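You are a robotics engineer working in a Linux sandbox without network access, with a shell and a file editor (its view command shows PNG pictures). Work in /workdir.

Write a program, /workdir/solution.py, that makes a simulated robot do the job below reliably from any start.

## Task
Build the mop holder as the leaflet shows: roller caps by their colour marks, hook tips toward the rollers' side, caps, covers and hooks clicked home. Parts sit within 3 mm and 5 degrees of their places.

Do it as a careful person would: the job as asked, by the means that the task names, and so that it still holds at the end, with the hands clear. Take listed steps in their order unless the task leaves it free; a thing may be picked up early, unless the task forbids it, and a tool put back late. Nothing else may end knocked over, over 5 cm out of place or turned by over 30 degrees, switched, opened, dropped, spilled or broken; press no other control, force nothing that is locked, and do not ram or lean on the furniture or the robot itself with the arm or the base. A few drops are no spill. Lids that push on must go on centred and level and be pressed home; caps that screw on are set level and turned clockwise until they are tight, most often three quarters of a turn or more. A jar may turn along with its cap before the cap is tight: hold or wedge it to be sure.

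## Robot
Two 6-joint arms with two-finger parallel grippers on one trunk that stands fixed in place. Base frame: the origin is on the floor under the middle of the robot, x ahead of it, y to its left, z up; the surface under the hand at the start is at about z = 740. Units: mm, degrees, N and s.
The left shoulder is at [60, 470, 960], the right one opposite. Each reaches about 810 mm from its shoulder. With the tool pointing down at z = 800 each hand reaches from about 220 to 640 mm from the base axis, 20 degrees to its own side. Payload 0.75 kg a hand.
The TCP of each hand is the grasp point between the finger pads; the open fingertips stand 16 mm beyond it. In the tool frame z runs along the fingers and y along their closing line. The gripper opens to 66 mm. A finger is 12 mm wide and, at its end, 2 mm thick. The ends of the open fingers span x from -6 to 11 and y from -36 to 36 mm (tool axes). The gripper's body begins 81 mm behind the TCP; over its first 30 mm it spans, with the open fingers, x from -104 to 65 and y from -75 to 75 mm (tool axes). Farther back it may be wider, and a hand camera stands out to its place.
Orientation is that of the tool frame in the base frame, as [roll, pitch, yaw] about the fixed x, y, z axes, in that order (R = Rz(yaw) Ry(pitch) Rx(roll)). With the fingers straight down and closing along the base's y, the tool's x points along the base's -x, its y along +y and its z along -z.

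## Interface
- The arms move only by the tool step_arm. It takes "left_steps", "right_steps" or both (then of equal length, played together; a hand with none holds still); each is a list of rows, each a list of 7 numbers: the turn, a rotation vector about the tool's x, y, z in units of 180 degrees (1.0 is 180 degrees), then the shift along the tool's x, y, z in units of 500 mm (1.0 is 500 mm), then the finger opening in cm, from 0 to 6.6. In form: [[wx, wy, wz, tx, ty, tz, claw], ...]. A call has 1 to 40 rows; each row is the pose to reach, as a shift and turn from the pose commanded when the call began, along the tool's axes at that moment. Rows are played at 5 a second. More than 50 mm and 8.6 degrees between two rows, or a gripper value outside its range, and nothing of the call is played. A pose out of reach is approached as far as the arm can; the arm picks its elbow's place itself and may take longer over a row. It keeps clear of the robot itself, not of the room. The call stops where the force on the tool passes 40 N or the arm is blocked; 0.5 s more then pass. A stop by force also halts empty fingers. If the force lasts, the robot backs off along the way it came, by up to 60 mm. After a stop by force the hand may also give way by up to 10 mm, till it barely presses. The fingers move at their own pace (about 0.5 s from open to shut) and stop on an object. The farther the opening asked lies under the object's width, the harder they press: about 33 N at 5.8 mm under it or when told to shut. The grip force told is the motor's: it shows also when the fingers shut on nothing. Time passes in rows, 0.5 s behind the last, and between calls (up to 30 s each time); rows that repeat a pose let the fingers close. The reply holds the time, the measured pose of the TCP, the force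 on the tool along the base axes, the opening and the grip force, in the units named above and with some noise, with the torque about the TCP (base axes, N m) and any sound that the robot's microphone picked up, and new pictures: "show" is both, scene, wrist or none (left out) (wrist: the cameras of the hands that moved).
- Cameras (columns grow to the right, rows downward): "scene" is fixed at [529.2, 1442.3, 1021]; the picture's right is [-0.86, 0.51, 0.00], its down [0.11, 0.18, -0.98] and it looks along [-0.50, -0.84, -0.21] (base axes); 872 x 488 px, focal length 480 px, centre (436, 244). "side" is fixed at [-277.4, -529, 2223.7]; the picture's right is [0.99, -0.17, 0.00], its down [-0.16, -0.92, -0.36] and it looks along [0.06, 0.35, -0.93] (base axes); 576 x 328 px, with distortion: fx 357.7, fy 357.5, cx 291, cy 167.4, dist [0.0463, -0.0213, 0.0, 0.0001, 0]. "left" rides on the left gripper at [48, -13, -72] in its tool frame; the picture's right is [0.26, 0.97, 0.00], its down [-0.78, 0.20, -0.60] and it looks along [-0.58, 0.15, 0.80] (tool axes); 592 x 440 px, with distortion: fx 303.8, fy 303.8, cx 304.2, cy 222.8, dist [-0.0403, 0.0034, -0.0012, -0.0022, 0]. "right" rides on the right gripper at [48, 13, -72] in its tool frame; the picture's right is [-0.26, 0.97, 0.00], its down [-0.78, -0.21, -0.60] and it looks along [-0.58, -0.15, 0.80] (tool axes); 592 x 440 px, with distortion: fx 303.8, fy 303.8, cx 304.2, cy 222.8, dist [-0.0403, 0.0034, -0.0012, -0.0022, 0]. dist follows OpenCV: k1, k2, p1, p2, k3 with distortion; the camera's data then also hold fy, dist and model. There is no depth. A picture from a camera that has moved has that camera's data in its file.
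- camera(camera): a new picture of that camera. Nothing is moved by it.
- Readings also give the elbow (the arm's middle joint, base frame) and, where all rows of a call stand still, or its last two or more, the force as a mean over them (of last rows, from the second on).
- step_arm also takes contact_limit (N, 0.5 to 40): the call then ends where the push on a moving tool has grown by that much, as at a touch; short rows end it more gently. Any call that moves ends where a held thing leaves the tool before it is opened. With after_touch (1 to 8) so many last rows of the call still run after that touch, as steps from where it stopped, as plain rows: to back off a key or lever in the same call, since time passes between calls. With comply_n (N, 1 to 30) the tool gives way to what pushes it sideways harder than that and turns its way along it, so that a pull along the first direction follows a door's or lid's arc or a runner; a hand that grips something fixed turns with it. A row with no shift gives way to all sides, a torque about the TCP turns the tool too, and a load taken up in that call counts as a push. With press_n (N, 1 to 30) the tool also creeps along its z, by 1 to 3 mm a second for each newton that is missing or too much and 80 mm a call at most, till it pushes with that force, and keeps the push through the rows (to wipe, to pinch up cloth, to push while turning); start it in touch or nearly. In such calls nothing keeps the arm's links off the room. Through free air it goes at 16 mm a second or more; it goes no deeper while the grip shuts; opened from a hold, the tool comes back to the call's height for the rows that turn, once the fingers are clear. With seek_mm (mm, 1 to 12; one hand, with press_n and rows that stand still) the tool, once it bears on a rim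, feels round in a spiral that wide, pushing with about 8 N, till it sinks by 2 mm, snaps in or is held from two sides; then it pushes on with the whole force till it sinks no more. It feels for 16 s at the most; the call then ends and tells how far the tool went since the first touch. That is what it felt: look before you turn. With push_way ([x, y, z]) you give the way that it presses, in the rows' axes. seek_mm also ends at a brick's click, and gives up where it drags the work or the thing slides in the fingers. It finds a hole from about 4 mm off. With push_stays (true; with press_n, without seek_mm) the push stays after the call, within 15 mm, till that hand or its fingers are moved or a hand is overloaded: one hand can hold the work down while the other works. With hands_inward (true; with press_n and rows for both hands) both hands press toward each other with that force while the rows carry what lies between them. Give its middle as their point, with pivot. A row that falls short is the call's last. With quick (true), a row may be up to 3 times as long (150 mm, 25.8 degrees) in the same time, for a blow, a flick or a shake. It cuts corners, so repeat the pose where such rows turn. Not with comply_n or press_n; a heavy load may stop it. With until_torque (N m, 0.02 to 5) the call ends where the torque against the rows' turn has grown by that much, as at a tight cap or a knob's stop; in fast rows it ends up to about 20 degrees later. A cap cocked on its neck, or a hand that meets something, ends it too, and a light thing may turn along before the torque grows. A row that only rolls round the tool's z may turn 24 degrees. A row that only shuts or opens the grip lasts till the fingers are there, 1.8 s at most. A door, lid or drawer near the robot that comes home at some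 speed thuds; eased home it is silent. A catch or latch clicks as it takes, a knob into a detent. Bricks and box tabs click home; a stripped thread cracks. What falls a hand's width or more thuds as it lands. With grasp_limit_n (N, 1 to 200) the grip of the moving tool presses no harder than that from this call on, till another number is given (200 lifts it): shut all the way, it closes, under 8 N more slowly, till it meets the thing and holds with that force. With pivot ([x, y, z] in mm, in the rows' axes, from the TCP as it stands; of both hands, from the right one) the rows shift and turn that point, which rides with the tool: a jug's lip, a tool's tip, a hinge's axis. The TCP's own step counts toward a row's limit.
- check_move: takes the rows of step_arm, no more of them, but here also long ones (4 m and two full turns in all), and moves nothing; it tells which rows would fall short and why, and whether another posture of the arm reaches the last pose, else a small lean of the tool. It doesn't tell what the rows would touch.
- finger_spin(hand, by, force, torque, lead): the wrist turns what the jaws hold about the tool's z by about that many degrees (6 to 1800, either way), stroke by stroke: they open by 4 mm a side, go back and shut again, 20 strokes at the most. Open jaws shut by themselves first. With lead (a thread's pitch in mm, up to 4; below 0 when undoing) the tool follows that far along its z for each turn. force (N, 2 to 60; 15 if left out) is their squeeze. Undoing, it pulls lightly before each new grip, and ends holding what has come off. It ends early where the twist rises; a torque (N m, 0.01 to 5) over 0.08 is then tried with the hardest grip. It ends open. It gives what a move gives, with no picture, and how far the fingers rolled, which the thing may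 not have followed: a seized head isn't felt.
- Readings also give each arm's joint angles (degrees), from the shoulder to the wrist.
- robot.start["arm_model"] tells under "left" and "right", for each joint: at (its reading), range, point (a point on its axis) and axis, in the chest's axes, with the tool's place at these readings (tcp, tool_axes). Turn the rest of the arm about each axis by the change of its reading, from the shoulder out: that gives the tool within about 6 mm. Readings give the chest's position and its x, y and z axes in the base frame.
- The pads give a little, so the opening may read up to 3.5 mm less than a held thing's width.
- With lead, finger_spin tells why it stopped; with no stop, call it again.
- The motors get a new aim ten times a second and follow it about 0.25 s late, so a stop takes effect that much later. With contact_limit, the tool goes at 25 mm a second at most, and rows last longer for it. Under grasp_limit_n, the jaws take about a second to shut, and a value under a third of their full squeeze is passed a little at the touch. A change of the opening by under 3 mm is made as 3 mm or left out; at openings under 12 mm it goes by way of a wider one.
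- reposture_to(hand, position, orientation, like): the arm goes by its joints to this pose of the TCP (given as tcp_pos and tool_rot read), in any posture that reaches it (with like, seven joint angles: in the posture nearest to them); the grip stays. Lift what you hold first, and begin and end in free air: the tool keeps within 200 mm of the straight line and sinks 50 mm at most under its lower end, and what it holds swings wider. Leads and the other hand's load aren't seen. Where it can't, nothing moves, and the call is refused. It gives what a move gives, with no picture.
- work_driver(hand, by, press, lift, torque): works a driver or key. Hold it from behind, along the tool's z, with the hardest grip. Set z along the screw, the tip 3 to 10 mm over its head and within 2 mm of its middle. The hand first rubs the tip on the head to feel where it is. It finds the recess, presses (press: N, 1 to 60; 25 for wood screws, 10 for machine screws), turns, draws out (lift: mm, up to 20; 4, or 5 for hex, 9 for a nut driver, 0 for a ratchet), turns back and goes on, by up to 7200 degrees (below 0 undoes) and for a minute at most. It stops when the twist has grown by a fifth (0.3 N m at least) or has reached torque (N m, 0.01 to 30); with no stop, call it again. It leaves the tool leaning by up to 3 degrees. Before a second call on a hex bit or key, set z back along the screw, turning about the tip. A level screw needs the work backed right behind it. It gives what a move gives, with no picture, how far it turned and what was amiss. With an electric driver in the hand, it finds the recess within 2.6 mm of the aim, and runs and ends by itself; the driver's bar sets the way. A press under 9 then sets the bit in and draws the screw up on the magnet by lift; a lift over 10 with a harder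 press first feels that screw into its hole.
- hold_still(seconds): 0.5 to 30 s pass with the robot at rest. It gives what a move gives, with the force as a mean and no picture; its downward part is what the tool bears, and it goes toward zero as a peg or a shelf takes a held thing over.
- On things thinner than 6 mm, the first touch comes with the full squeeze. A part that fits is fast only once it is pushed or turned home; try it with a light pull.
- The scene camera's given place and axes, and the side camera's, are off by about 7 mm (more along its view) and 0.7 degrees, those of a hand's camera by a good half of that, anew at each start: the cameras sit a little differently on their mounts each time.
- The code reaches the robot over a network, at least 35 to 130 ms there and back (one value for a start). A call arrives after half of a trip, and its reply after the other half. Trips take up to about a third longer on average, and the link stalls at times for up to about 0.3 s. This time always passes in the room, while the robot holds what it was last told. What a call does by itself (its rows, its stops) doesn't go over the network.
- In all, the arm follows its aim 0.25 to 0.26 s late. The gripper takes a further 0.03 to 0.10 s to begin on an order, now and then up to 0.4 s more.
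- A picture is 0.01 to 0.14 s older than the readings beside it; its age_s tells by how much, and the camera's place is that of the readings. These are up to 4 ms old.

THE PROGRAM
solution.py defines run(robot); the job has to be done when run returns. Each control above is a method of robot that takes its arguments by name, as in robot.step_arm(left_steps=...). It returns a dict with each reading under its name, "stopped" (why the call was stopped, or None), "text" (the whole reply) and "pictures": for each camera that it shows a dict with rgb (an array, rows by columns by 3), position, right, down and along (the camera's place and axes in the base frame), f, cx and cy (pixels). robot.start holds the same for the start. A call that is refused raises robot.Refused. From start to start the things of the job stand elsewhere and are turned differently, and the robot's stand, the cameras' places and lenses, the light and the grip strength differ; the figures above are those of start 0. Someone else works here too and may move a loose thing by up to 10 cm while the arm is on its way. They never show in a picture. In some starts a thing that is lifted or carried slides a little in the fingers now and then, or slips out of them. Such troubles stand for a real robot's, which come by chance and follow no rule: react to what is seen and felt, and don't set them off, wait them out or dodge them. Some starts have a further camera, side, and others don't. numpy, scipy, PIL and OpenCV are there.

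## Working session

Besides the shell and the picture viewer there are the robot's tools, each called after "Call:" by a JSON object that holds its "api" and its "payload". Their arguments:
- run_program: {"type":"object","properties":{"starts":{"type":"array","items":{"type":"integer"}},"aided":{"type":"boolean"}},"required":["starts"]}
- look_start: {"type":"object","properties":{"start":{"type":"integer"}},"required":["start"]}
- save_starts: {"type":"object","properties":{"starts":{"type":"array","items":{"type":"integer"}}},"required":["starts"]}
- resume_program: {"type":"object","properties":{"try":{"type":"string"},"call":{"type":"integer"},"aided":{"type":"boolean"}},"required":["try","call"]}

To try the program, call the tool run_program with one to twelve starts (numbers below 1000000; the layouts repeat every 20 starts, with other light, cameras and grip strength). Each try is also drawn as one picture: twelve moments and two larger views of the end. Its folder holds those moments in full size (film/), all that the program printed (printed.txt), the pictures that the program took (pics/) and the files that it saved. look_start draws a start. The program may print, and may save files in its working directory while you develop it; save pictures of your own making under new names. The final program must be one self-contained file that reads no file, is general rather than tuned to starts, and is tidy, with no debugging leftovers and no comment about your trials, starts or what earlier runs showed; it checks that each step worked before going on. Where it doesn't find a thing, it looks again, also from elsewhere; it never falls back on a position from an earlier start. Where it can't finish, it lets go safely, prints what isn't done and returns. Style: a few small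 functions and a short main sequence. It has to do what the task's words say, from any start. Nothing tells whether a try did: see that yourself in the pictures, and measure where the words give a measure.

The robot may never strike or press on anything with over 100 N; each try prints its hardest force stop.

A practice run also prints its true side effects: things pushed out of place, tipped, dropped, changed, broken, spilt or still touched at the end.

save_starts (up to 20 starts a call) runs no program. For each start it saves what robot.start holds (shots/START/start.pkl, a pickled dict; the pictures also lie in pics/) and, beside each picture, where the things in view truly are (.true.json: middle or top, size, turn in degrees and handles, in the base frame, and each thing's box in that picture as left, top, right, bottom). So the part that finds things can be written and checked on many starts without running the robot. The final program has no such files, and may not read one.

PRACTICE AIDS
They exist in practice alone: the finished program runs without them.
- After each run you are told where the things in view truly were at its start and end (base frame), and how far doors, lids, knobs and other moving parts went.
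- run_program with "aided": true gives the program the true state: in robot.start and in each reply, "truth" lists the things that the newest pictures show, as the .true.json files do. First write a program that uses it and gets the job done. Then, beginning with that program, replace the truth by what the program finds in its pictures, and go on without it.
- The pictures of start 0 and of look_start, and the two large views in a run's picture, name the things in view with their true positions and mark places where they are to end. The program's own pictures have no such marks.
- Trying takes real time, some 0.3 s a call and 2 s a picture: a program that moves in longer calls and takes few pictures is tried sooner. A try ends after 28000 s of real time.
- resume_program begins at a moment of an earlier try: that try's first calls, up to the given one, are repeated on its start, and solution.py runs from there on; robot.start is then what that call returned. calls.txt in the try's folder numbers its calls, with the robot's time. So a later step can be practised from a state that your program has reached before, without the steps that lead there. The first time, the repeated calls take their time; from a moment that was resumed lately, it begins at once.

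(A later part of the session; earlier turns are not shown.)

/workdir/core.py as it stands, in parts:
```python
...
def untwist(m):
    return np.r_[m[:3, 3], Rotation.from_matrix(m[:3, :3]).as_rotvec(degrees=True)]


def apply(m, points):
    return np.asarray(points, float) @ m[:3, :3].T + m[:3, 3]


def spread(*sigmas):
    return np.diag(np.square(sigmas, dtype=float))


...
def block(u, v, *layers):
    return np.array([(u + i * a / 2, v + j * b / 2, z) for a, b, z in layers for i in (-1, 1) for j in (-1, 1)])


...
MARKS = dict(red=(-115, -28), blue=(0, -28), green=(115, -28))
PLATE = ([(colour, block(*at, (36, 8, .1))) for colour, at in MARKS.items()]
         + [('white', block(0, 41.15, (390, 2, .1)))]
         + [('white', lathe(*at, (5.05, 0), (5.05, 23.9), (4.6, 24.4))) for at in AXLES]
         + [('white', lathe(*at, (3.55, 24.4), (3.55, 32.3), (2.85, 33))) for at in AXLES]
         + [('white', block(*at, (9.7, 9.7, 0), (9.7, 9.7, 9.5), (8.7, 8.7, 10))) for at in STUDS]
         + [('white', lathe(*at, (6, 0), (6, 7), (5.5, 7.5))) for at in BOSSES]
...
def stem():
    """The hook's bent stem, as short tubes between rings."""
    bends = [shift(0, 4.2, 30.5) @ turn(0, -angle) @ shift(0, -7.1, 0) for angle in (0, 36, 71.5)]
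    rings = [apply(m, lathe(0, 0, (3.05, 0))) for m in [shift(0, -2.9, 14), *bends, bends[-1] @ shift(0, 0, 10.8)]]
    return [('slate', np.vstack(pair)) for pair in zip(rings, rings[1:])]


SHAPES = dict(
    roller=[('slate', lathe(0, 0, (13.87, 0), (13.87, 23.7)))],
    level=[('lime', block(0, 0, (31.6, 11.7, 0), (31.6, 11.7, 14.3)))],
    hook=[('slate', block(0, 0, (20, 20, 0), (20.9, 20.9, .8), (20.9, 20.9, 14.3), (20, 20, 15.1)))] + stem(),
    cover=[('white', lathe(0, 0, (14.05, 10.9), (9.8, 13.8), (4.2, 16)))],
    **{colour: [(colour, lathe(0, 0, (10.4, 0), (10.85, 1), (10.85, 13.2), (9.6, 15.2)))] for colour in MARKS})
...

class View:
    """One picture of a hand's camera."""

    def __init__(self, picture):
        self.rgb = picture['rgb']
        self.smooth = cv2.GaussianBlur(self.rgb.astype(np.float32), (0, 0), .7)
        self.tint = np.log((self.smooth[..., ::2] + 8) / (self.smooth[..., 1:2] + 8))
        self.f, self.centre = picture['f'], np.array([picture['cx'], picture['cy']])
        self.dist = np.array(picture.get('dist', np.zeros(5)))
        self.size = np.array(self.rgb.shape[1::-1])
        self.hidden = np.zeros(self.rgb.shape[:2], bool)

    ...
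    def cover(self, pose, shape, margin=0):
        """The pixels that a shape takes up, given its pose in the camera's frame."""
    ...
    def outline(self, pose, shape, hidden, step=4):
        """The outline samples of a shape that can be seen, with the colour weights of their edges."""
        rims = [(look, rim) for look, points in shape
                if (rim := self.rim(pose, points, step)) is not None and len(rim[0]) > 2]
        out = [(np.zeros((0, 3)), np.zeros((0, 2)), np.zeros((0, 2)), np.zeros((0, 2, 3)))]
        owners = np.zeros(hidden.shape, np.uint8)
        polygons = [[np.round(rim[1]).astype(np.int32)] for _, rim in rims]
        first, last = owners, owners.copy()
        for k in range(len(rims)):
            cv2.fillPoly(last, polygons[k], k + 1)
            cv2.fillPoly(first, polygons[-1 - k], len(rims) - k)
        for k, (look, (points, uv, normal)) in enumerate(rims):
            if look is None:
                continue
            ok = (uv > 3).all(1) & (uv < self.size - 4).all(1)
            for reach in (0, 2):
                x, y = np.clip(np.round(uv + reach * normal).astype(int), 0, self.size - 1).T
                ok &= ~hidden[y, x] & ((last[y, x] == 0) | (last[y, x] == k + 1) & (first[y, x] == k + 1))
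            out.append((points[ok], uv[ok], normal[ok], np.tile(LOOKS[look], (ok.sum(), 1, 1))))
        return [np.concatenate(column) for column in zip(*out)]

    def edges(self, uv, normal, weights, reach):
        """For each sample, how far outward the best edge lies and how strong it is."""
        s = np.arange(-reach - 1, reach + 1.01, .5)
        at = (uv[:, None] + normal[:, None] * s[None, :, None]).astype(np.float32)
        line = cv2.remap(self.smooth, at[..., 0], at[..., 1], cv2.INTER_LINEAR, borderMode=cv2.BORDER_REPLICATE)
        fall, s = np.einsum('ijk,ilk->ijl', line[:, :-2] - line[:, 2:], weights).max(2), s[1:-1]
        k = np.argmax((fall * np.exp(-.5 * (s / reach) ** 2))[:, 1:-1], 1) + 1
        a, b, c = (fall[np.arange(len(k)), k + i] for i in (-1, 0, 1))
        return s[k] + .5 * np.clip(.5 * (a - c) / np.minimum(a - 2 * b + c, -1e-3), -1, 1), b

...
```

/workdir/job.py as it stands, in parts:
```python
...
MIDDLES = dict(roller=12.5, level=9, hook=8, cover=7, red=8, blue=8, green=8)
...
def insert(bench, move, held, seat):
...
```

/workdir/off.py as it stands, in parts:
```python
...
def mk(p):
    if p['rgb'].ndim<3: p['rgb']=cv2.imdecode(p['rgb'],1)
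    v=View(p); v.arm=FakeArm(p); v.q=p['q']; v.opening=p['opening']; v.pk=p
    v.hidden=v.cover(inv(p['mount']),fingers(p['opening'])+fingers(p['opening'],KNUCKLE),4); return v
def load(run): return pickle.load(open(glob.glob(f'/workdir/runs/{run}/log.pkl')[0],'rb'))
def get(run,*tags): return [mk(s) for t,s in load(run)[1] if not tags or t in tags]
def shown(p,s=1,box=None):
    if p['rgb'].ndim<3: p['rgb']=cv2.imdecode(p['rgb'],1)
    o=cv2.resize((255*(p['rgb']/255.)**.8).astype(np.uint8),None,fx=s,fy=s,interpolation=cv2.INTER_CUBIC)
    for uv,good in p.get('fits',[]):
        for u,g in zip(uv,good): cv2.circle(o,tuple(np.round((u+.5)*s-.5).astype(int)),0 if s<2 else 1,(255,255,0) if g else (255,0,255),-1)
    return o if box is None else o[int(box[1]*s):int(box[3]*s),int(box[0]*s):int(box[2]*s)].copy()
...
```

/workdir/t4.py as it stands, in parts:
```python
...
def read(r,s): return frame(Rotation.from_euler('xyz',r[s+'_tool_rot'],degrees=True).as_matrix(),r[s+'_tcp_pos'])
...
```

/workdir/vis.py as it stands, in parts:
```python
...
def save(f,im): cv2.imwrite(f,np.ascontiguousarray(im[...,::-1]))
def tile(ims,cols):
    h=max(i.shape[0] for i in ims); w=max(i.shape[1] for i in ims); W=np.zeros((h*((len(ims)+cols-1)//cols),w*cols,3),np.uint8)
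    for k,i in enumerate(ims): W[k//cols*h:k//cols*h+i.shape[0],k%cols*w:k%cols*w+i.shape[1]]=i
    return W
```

View /workdir/v/a.png

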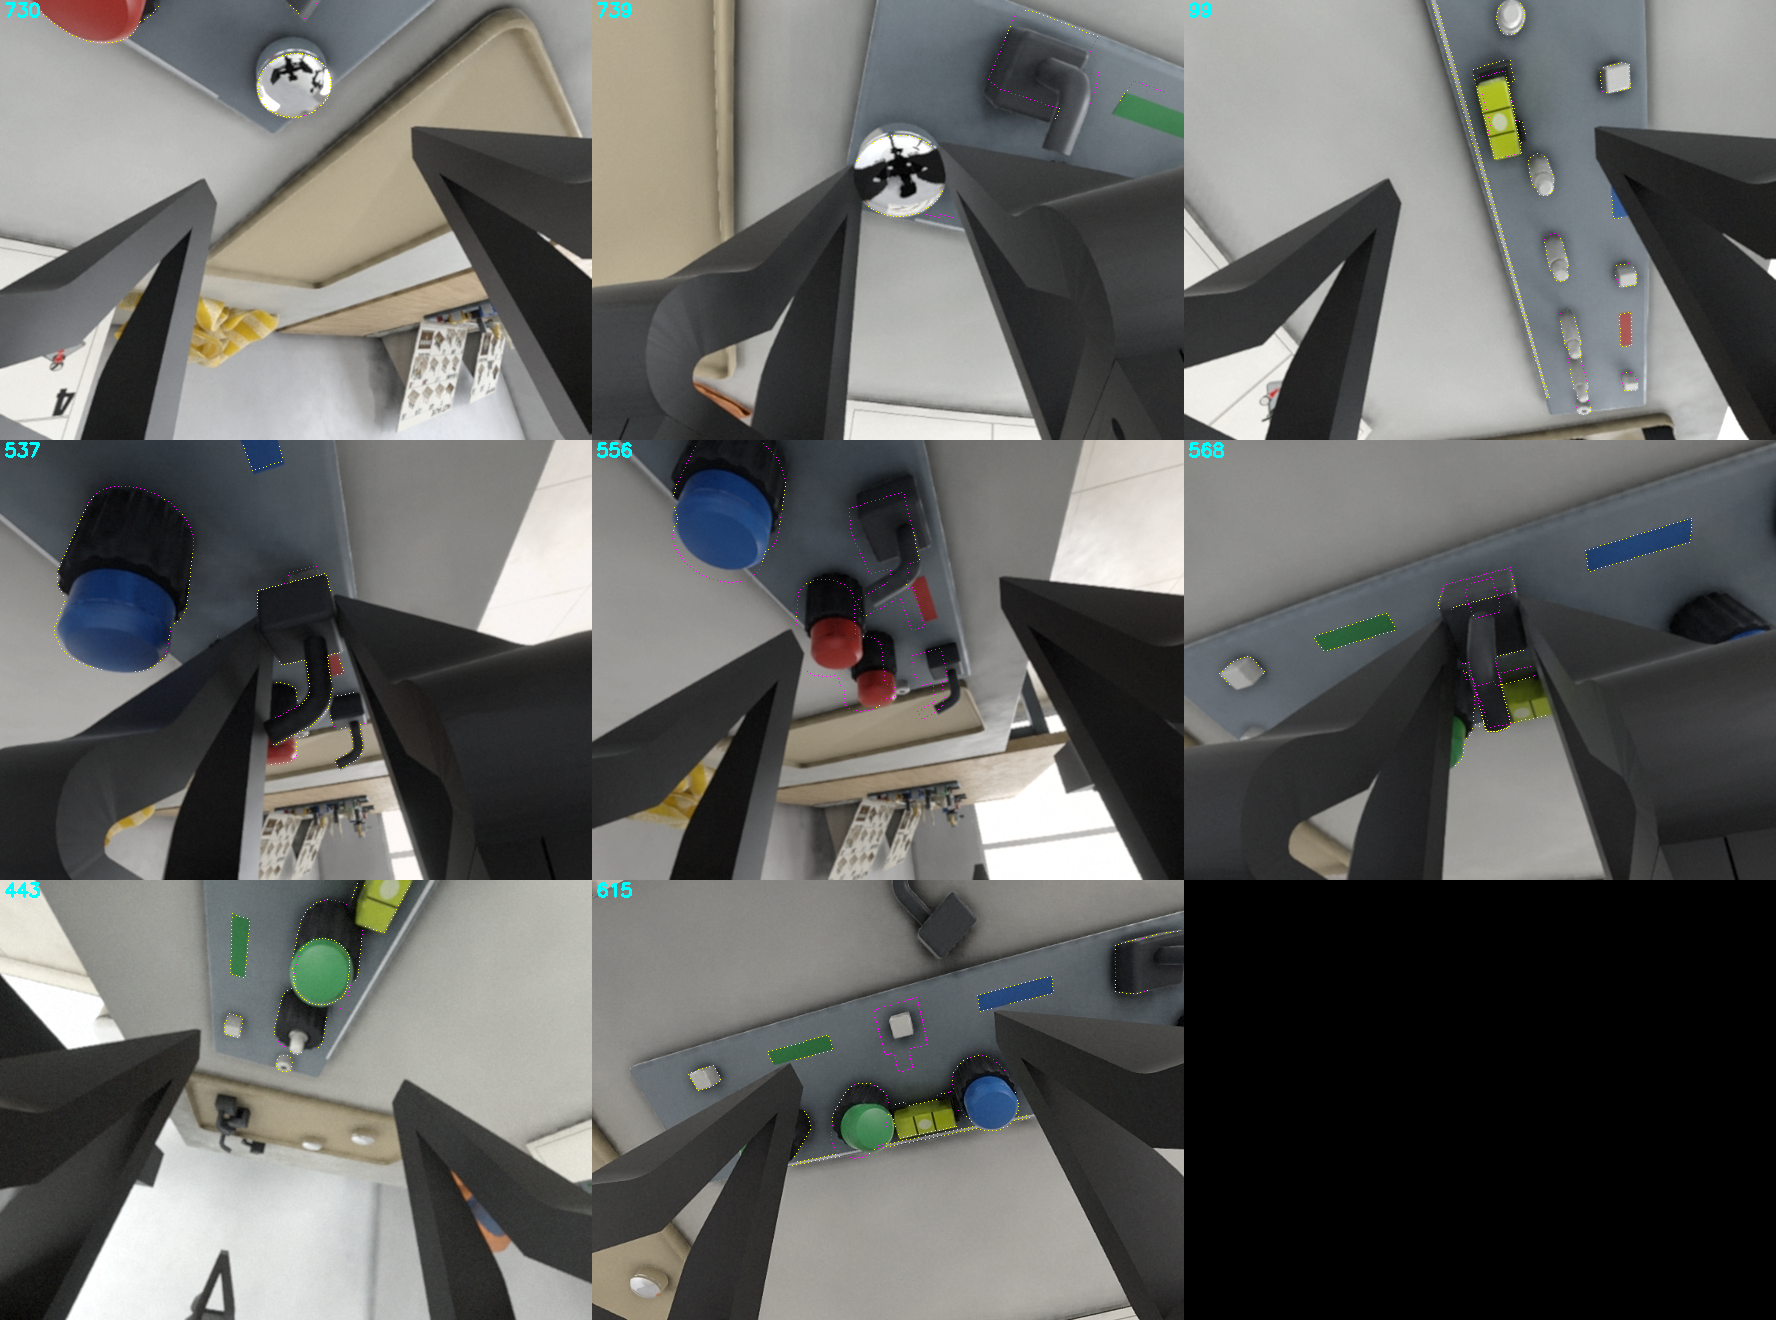

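```bash
cd /workdir && cp core.py /tmp/core_018.py && cp job.py /tmp/job_018.py && cp find.py /tmp/find_018.py && python3 - <<'E'
s=open('core.py').read()
s=s.replace("""        k = np.argmax((fall * np.exp(-.5 * (s / reach) ** 2))[:, 1:-1], 1) + 1
""","""        peaks = np.maximum(fall[:, 1:-1], 0) * (fall[:, 1:-1] >= np.maximum(fall[:, :-2], fall[:, 2:]))
        k = np.argmax(peaks / (peaks + SAT) * np.exp(-.5 * (s[1:-1] / reach) ** 2), 1) + 1
""").replace("class View:","SAT = 8\n\n\nclass View:")
open('core.py','w').write(s)
E
cat > /tmp/h.py <<'E'
import sys; sys.path.insert(0,'/workdir')
from off import *
import core, job
from job import *
np.set_printoptions(precision=1,suppress=True,linewidth=200)
for run in ('018_start3','018_start1','018_start2','018_start11'):
    for k,p in load(run)[1]:
        if p.get('kind')=='hook':
            line='%s %d '%(run[4:],k)
            for core.SAT in (1e3,8,3):
                v=mk(p); held=p['held']; kind='hook'
                axes = np.kron(np.eye(2), held[:3, :3])
                axes[:3, 3:] = np.radians(np.cross(held[:3, :3].T, held[:3, :3] @ (0, 0, MIDDLES[kind]))).T
                cov = inv(axes) @ spread(1.5, .4, 1, .5, 2, .5) @ inv(axes).T
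                fit = v.fit(inv(p['mount']) @ held, SHAPES[kind], cov, (10,6,4,3,2), step=3)
                line+=' | %3d %.2f %s'%(fit.hits,fit.share,(axes @ untwist(inv(held) @ p['mount'] @ fit.pose))[[0,1,2,4]])
            print(line,'tip',held[:2,1])
E
python3 /tmp/h.py; python3 redo.py 018_start3 616 618 620 622 666 668
```

```text
start3 611  | 104 0.95 [ 0.7  0.4 -0.1  1. ] | 104 0.95 [ 0.7  0.4 -0.1  1. ] | 104 0.95 [ 0.7  0.4 -0.1  1. ] tip [-0. -1.]
start3 630  |  24 0.59 [-2.   0.  -0.2 -0.1] |  24 0.59 [-2.   0.  -0.2 -0.1] |  22 0.55 [-1.9 -0.  -0.3 -0.2] tip [ 1. -0.]
start3 655  | 102 0.95 [0.1 0.5 0.  1.1] | 102 0.95 [0.1 0.5 0.  1.1] | 102 0.95 [0.1 0.5 0.  1.1] tip [-0. -1.]
start3 676  |  24 0.52 [-0.6 -0.2  0.1 -2.1] |  24 0.57 [-0.6 -0.1 -0.1 -0.7] |  24 0.60 [-0.6 -0.1 -0.2 -0.6] tip [ 1. -0.]
start1 482  |  92 1.00 [ 0.2  0.3  1.4 -0.3] |  92 1.00 [ 0.2  0.3  1.4 -0.3] |  92 1.00 [ 0.2  0.3  1.4 -0.3] tip [ 0.9 -0. ]
start1 502  | 101 0.94 [-0.   0.1  1.4 -2. ] | 101 0.94 [-0.   0.1  1.3 -2. ] | 102 0.94 [-0.   0.1  1.4 -2. ] tip [-0. -1.]
start1 537  | 102 0.90 [-0.3  0.   0.4 -0.2] | 102 0.90 [-0.3  0.   0.4 -0.2] | 102 0.90 [-0.3  0.   0.4 -0.2] tip [-0. -1.]
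start1 568  |  45 0.42 [-0.1  0.2  0.2 -0.5] |  47 0.44 [-0.1  0.2  0.2 -0.5] |  45 0.42 [-0.1  0.2  0.2 -0.5] tip [-1.  0.]
start2 530  |  73 0.96 [0.7 0.3 0.5 0.7] |  73 0.96 [0.7 0.3 0.5 0.7] |  73 0.96 [0.7 0.3 0.4 0.7] tip [0. 1.]
start2 548  |  57 0.73 [ 0.2 -0.2  0.1  0.2] |  56 0.72 [ 0.2 -0.2  0.1  0.2] |  55 0.71 [ 0.2 -0.2 -0.   0.2] tip [0. 1.]
start2 576  | 117 0.94 [ 1.   0.  -0.3  1.4] | 116 0.94 [ 0.9  0.  -0.3  1.3] | 117 0.94 [ 1.   0.  -0.3  1.3] tip [-0. -1.]
start2 595  | 123 1.00 [ 0.5  0.3 -1.3  1.8] | 124 1.00 [ 0.5  0.3 -1.2  1.6] | 124 1.00 [ 0.5  0.3 -1.2  1.8] tip [-0. -1.]
start2 611  | 110 0.90 [ 0.4  0.1 -0.6  1.5] | 111 0.91 [ 0.4  0.1 -0.6  1.5] | 110 0.90 [ 0.4  0.1 -0.6  1.5] tip [-0. -1.]
start2 629  |  80 0.77 [0.1 0.5 0.8 0.1] |  81 0.78 [0.1 0.5 0.8 0.1] |  81 0.78 [0.1 0.5 0.8 0.1] tip [-1.  0.]
start2 654  |  46 0.52 [-0.4  0.   0.3 -0.9] |  52 0.58 [-0.2 -0.3 -0.2 -1.2] |  52 0.58 [-0.2 -0.3 -0.2 -1.2] tip [-1.  0.]
start2 683  |  54 0.60 [-1.5 -0.5 -0.8 -2. ] |  54 0.60 [-1.5 -0.5 -0.8 -2. ] |  54 0.60 [-1.5 -0.5 -0.8 -2. ] tip [-1.  0.]
start11 499  |  79 0.81 [ 0.8  0.  -0.3  0. ] |  83 0.86 [ 0.8  0.  -0.2  0. ] |  83 0.86 [ 0.8  0.  -0.3 -0. ] tip [-1.  0.]
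start11 517  |  66 0.80 [-1.5 -0.3 -1.4  0.4] |  67 0.80 [-1.5 -0.3 -1.3  0.5] |  67 0.80 [-1.4 -0.3 -1.4  0.3] tip [0. 1.]
start11 550  | 105 0.89 [ 1.5  0.4 -1.3  0.7] | 105 0.89 [ 1.5  0.4 -1.3  0.7] | 107 0.91 [ 1.5  0.4 -1.3  0.7] tip [-0. -1.]
start11 565  |  60 0.73 [ 0.7 -0.3 -0.4  0.7] |  60 0.73 [ 0.7 -0.3 -0.4  0.7] |  60 0.73 [ 0.7 -0.3 -0.4  0.7] tip [0. 1.]
start11 596  |  57 0.69 [-2.   0.1  0.4 -2.6] |  57 0.69 [-2.   0.1  0.4 -2.6] |  57 0.69 [-2.   0.1  0.4 -2.6] tip [-1.  0.]
start11 623  | 110 0.85 [ 0.5 -0.2  0.6  1.3] | 110 0.85 [ 0.5 -0.2  0.6  1.3] | 110 0.85 [ 0.5 -0.2  0.6  1.3] tip [0. 1.]
start11 639  | 117 0.97 [ 0.5  0.3 -0.5  1.3] | 117 0.97 [ 0.5  0.3 -0.5  1.3] | 116 0.97 [ 0.5  0.3 -0.6  1.3] tip [-0. -1.]
start11 656  |  52 0.62 [-0.5 -0.8 -1.4 -2. ] |  52 0.62 [-0.5 -0.8 -1.4 -2. ] |  52 0.62 [-0.5 -0.8 -1.4 -2. ] tip [-1.  0.]
616 ho(466,-308)91/56 co(395,-315)57/91? co(415,-315)33/87? 5
618 ho(468,-310)73/87 ho_(434,-367)80/79 co(513,-423)87/89 4
620 ho(467,-310)82/90 co(512,-421)70/87 2
622 ho(468,-310)76/87 ho_(434,-367)78/82 co(514,-423)86/89 4
666 ho_(435,-367)74/93 ho(464,-306)94/95 co(514,-422)90/91 9
668 ho(465,-307)75/93 ho_(434,-367)76/89 6
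```

```bash
cd /workdir && cat > /tmp/h2.py <<'E'
import sys; sys.path.insert(0,'/workdir')
from off import *
from job import *
ims=[]
for run,k,box in (('018_start3',630,(230,120,360,260)),('018_start3',622,(250,90,380,230)),('018_start11',596,(230,110,360,250)),('018_start2',683,(230,110,360,250)),('018_start2',654,(230,110,360,250)),('018_start11',517,(230,110,360,250))):
    p=dict(load(run)[1])[k]; v=mk(p); p['fits']=[]
    if 'held' in p:
        _,uv,n,w=v.outline(inv(p['mount'])@p['held'],SHAPES['hook'],v.hidden,3); p['fits']=[(uv,np.ones(len(uv),bool))]
    p['rgb']=np.clip(p['rgb']*1.7,0,255).astype(np.uint8)
    ims.append(shown(p,4,box))
    if k==622: print(v.smooth[104:122,305].round())
    if k==630: print(v.smooth[132:156,295].round())
save('v/a.png',tile(ims,3))
E
python3 /tmp/h2.py
```

```text
[[69. 71. 72.]
 [66. 68. 71.]
 [64. 66. 69.]
 [60. 62. 65.]
 [57. 60. 62.]
 [57. 60. 61.]
 [56. 58. 59.]
 [56. 55. 56.]
 [57. 55. 57.]
 [59. 58. 58.]
 [58. 58. 57.]
 [57. 57. 58.]
 [58. 59. 60.]
 [58. 60. 60.]
 [59. 60. 60.]
 [60. 60. 61.]
 [60. 59. 61.]
 [58. 56. 59.]
 [58. 57. 60.]
 [61. 59. 62.]
 [63. 61. 63.]
 [62. 62. 63.]
 [62. 62. 63.]
 [61. 59. 61.]]
[[91. 88. 80.]
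 [85. 83. 74.]
 [82. 80. 72.]
 [79. 77. 69.]
 [72. 69. 62.]
 [65. 61. 55.]
 [62. 58. 54.]
 [64. 61. 56.]
 [67. 64. 60.]
 [66. 63. 60.]
 [55. 53. 51.]
 [46. 46. 44.]
 [45. 46. 44.]
 [44. 45. 44.]
 [43. 43. 44.]
 [42. 43. 43.]
 [43. 43. 43.]
 [43. 43. 42.]]
```

View /workdir/v/a.png

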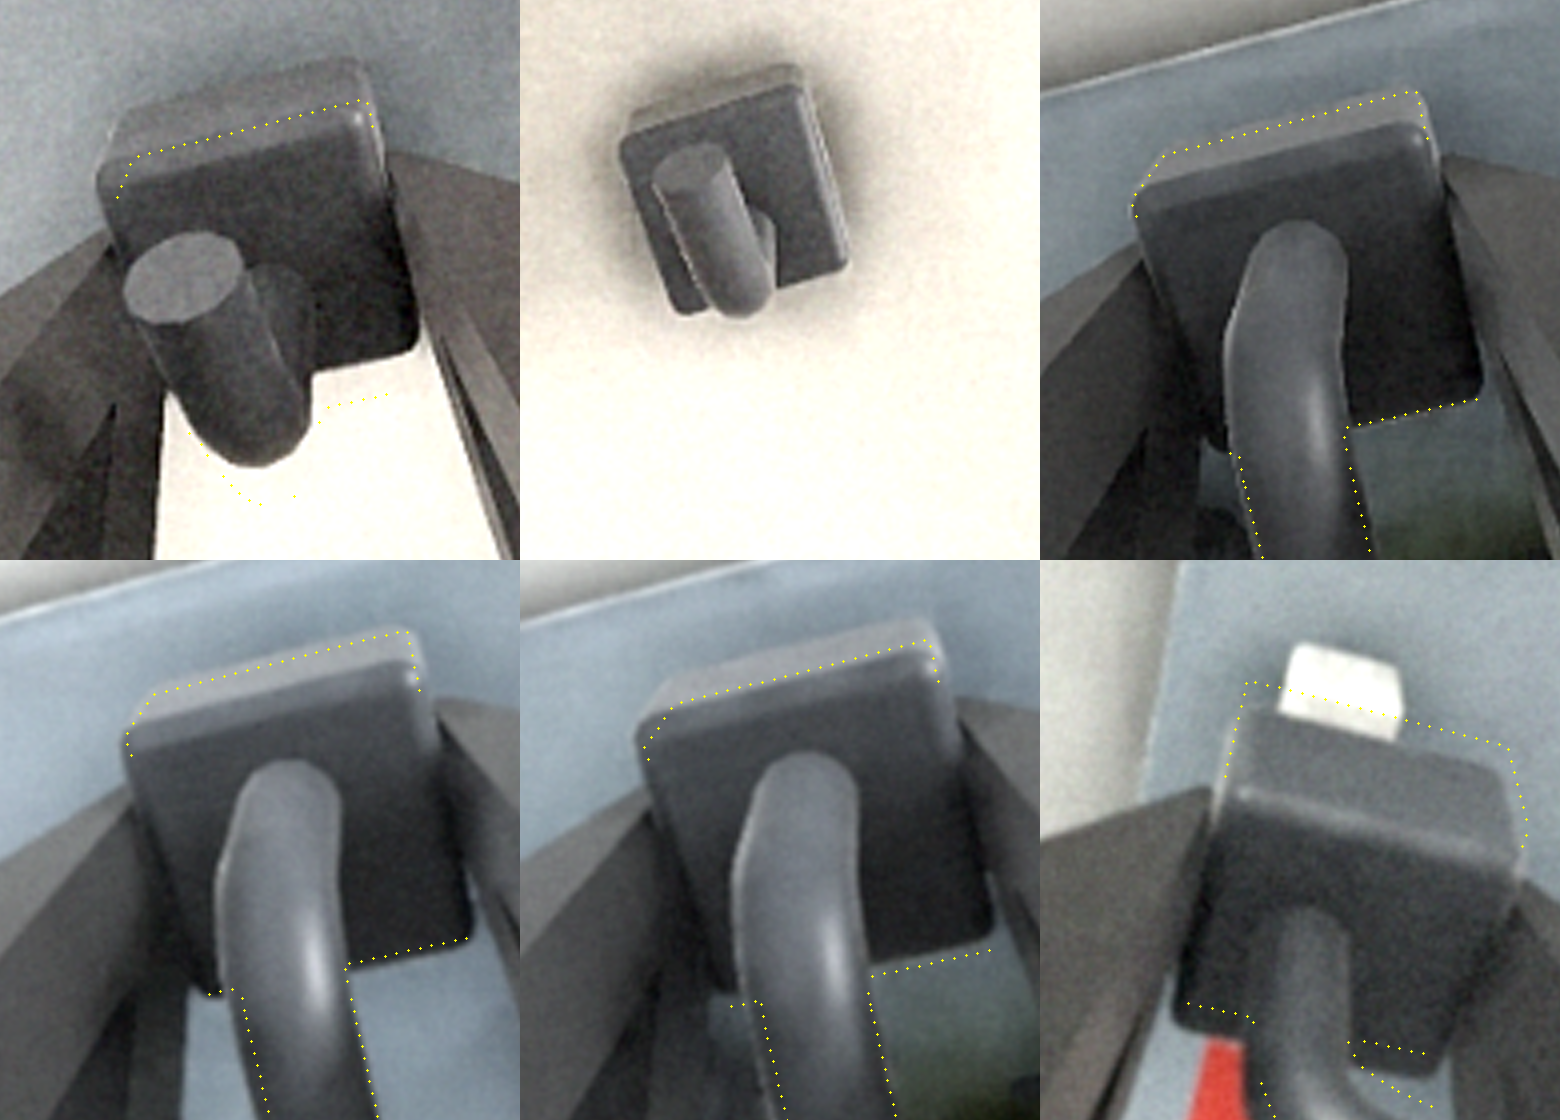

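```bash
cd /workdir && cp /tmp/core_018.py core.py && cat > /tmp/h.py <<'E'
import sys; sys.path.insert(0,'/workdir')
from off import *
import core, job
from job import *
np.set_printoptions(precision=1,suppress=True,linewidth=200)
TOP=[('black',block(0,0,(19.8,19.8,15.1)))]+stem()
ims=[]
for run in ('018_start3','018_start1','018_start2','018_start11'):
    for k,p in load(run)[1]:
        if p.get('kind')=='hook':
            line='%s %d '%(run[4:],k)
            held=p['held']; eye=inv(held)@p['mount']; e=eye[:3,3]-(0,0,15); ang=np.degrees(np.arccos(e[2]/norm(e)))
            for shape in (SHAPES['hook'],TOP):
                v=mk(p);  kind='hook'
                axes = np.kron(np.eye(2), held[:3, :3])
                axes[:3, 3:] = np.radians(np.cross(held[:3, :3].T, held[:3, :3] @ (0, 0, MIDDLES[kind]))).T
                cov = inv(axes) @ spread(1.5, .4, 1, .5, 2, .5) @ inv(axes).T
                fit = v.fit(inv(p['mount']) @ held, shape, cov, (10,6,4,3,2), step=3)
                line+=' | %3d %.2f %s'%(fit.hits,fit.share,(axes @ untwist(inv(held) @ p['mount'] @ fit.pose))[[0,1,2,4]])
            print(line,'tip',held[:2,1],'%.0f'%ang)
            if ang<60:
                p['fits']=[(fit.dbg[0],fit.dbg[4])]; p['rgb']=np.clip(p['rgb']*1.7,0,255).astype(np.uint8); ims.append(shown(p,2.5,(230,110,370,290)))
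save('v/a.png',tile(ims,5))
E
python3 /tmp/h.py
```

```text
start3 611  | 101 0.93 [ 0.7  0.4 -0.1  0.9] |  95 0.95 [ 1.   0.5 -0.7  2.5] tip [-0. -1.] 92
start3 630  |  22 0.59 [-1.9 -0.1 -0.4 -0.2] |  41 0.98 [ 3.  -0.1  0.6  0.2] tip [ 1. -0.] 27
start3 655  | 103 0.96 [ 0.2  0.5 -0.   1.1] |  94 0.93 [ 0.3  0.5 -0.3  1.9] tip [-0. -1.] 92
start3 676  |  24 0.59 [-0.6 -0.2  0.  -2. ] |  39 0.97 [ 1.  -0.2  0.1  1.5] tip [ 1. -0.] 21
start1 482  |  93 1.00 [ 0.2  0.3  1.4 -0.2] |  54 0.73 [ 1.2  0.5  0.1 -0.8] tip [ 0.9 -0. ] 53
start1 502  | 103 0.96 [-0.   0.1  1.4 -2. ] |  74 0.79 [ 0.7 -0.   0.7 -1.9] tip [-0. -1.] 54
start1 537  | 104 0.90 [-0.2  0.   0.3 -0.2] |  69 0.71 [ 0.6 -0.2 -0.6 -0.7] tip [-0. -1.] 57
start1 568  |  52 0.48 [-0.1  0.3  0.2 -0.5] |  58 0.64 [-1.6  0.2  2.   1.8] tip [-1.  0.] 30
start2 530  |  75 0.99 [0.7 0.3 0.4 0.7] |  71 0.93 [ 0.3  0.1 -1.1 -1.1] tip [0. 1.] 23
start2 548  |  57 0.71 [ 0.2 -0.3  0.   0.2] |  60 0.90 [ 0.2 -0.6 -0.1 -0.3] tip [0. 1.] 29
start2 576  | 115 0.93 [ 1.   0.  -0.3  1.3] |  81 0.73 [ 0.6 -0.1  0.2  0.9] tip [-0. -1.] 91
start2 595  | 124 1.00 [ 0.5  0.3 -1.2  1.7] |  89 0.81 [-0.3 -0.1 -0.4  1.1] tip [-0. -1.] 91
start2 611  | 111 0.91 [ 0.4  0.1 -0.6  1.5] |  83 0.73 [-0.2  0.   0.1  1. ] tip [-0. -1.] 91
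start2 629  |  84 0.81 [0.1 0.5 0.8 0.1] |  61 0.69 [-0.7  0.3  1.8  2. ] tip [-1.  0.] 35
start2 654  |  56 0.63 [-0.2 -0.3 -0.2 -1.2] |  65 0.68 [ 4.1  0.1 -1.8  3.5] tip [-1.  0.] 20
start2 683  |  71 0.78 [-1.5 -0.5 -0.9 -2. ] |  79 0.86 [ 2.9  0.2 -3.7  0.4] tip [-1.  0.] 19
start11 499  |  86 0.90 [ 0.8 -0.  -0.3 -0. ] |  87 0.97 [ 2.5  0.8 -2.9 -2.2] tip [-1.  0.] 25
start11 517  |  70 0.82 [-1.4 -0.3 -1.4  0.4] |  51 0.78 [-2.1 -0.2 -0.8  0.2] tip [0. 1.] 33
start11 550  | 109 0.92 [ 1.5  0.4 -1.3  0.7] |  61 0.55 [0.2 0.3 0.1 0.1] tip [-0. -1.] 92
start11 565  |  63 0.77 [ 0.7 -0.3 -0.4  0.7] |  57 0.85 [-0.2 -0.2  0.5  0.5] tip [0. 1.] 34
start11 596  |  56 0.67 [-2.   0.1  0.4 -2.6] |  60 0.68 [ 2.3  0.4 -0.8  2.6] tip [-1.  0.] 21
start11 623  | 112 0.87 [ 0.5 -0.2  0.5  1.2] | 103 0.80 [ 0.5 -0.2  0.4  1.7] tip [0. 1.] 77
start11 639  | 118 0.98 [ 0.5  0.2 -0.6  1.3] |  78 0.74 [ 0.1 -0.2 -0.   0.9] tip [-0. -1.] 91
start11 656  |  51 0.61 [-0.5 -0.7 -1.4 -2. ] |  73 0.83 [ 4.   0.  -3.5  1.7] tip [-1.  0.] 21
```

View /workdir/v/a.png

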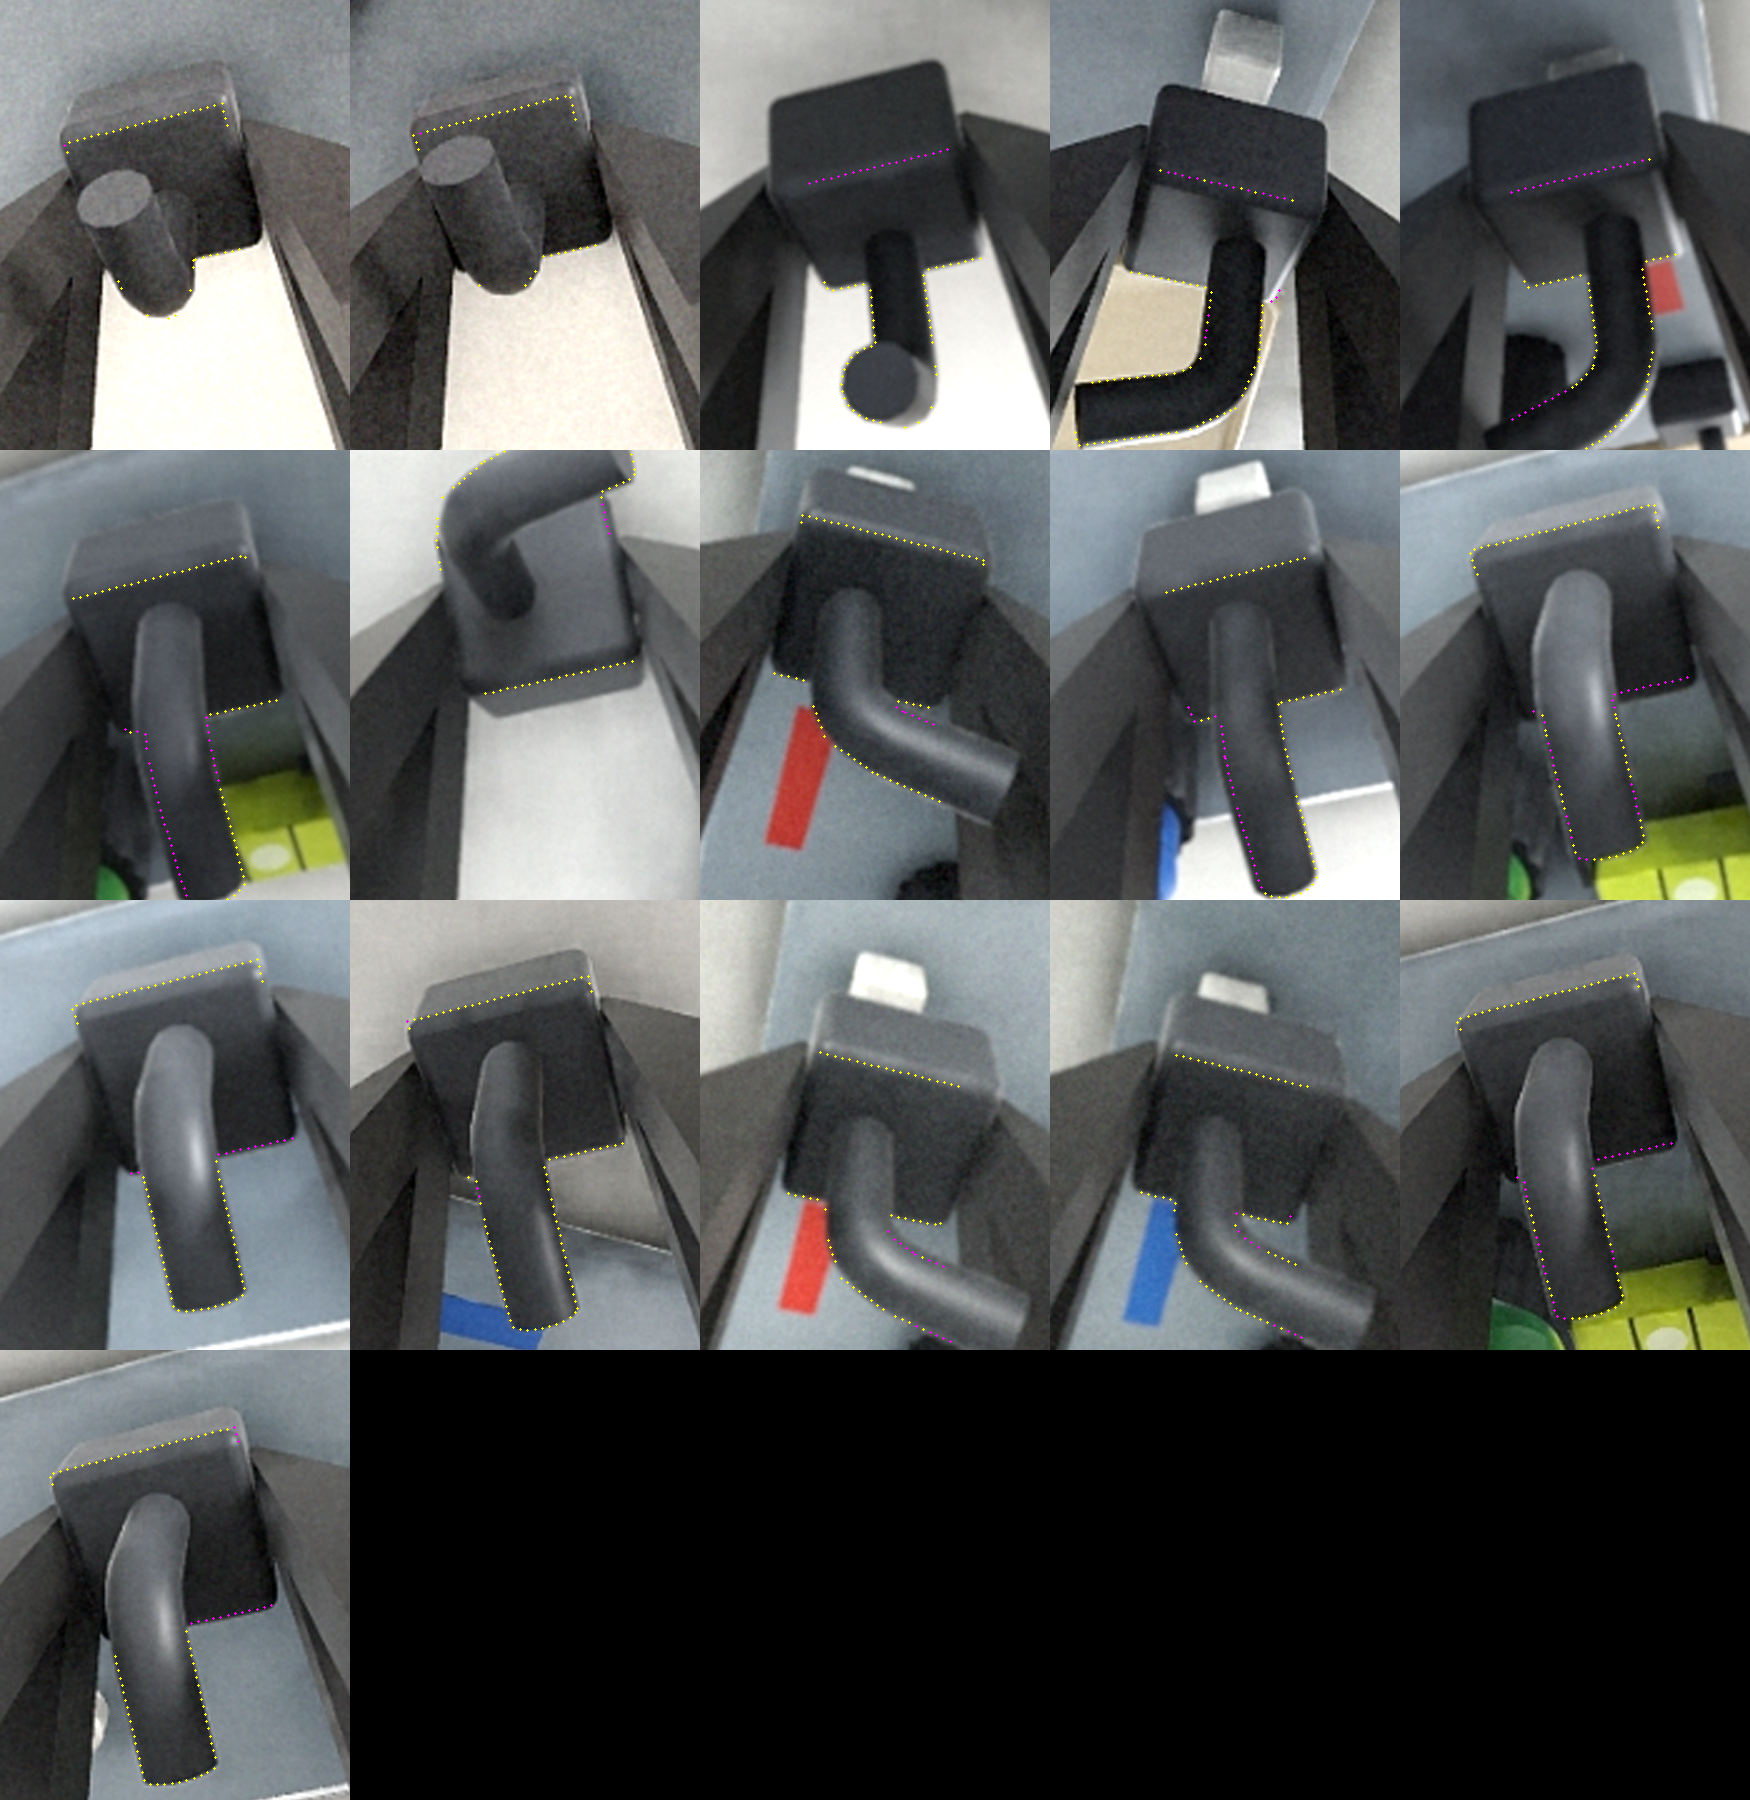

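```bash
cd /workdir && sed -i 's/lime=(blue < -.55) \& (red < .04)/lime=(blue < -.55) \& (abs(red + .08) < .12)/' core.py && grep -c "abs(red + .08)" core.py && python3 - <<'E'
s=open('core.py').read()
s=s.replace("""        for k in range(len(rims)):
            cv2.fillPoly(last, polygons[k], k + 1)
            cv2.fillPoly(first, polygons[-1 - k], len(rims) - k)
""","""        for k in range(len(rims)):
            cv2.fillPoly(last, polygons[k], (k + 1) * (rims[k][0] != 'slab'))
            cv2.fillPoly(first, polygons[-1 - k], len(rims) - k) if rims[-1 - k][0] != 'slab' else None
""")
open('/tmp/core_t.py','w').write(s)
E
cat > /tmp/s.py <<'E'
import sys; sys.path.insert(0,'/workdir')
from off import *
import core
np.set_printoptions(precision=2,suppress=True,linewidth=200)
ims=[]
for run in ('018_start3','018_start1','018_start2','018_start11'):
    n=0
    for k,p in load(run)[1]:
        if 'floor' in p and k>80:
            v=mk(p); _,P,placed=p['floor']; pose=inv(p['cam'])@P
            occ=[(l if l in MARKS or l=='white' else None,x) for l,x in placed]
            f=v.fit(pose,PLATE+occ,spread(2,2,1,.2,.2,.5),(8,5,3,2,2))
            if f.hits<120: continue
            hid=v.hidden|v.cover(f.pose,PLATE[4:]+placed,2)
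            out=''
            for nm,sl in (('box',block(0,0,(450,90,0),(450,90,-12))),):
                pts,uv,nr,w=v.outline(f.pose,[('slate',sl)],hid)
                gap,st=v.edges(uv,nr,w,4); mm=gap*apply(f.pose,pts)[:,2]/v.f
                for lab,m in (('top',pts[:,2]>-.1),('bot',pts[:,2]<-11.9)):
                    if m.sum()>10: out+=' %s n%d gap %.2f±%.2f str %.0f'%(lab,m.sum(),np.median(mm[m]),np.std(mm[m]),np.median(st[m]))
            print(run,k,f.hits,'%.2f'%f.share,out)
            n+=1
            if n%3==1: p['fits']=[(uv,st>2.5)]; ims.append(shown(p))
save('v/a.png',tile(ims[:9],3))
E
python3 /tmp/s.py
```

```text
1
018_start3 120 568 0.97  top n91 gap -2.08±1.12 str 7 bot n136 gap 0.77±0.64 str 4
018_start3 124 409 0.94  top n85 gap -1.97±0.25 str 10 bot n118 gap 0.54±0.54 str 5
018_start3 170 536 0.96  top n94 gap -2.03±1.18 str 6 bot n135 gap 0.73±0.60 str 3
018_start3 174 392 0.94  top n82 gap -2.02±0.31 str 11 bot n119 gap 0.45±0.43 str 5
018_start3 332 434 0.95  top n98 gap -1.97±1.31 str 7 bot n143 gap 0.65±0.52 str 3
018_start3 444 416 0.94  top n88 gap -2.06±0.61 str 8 bot n135 gap 0.69±0.61 str 4Traceback (most recent call last):
  File "/tmp/s.py", line 18, in <module>
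    gap,st=v.edges(uv,nr,w,4); mm=gap*apply(f.pose,pts)[:,2]/v.f
           ~~~~~~~^^^^^^^^^^^
  File "/workdir/core.py", line 236, in edges
    line = cv2.remap(self.smooth, at[..., 0], at[..., 1], cv2.INTER_LINEAR, borderMode=cv2.BORDER_REPLICATE)
cv2.error: OpenCV(4.12.0) /io/opencv/modules/imgproc/src/imgwarp.cpp:1703: error: (-215:Assertion failed) !_map1.empty() in function 'remap'
```

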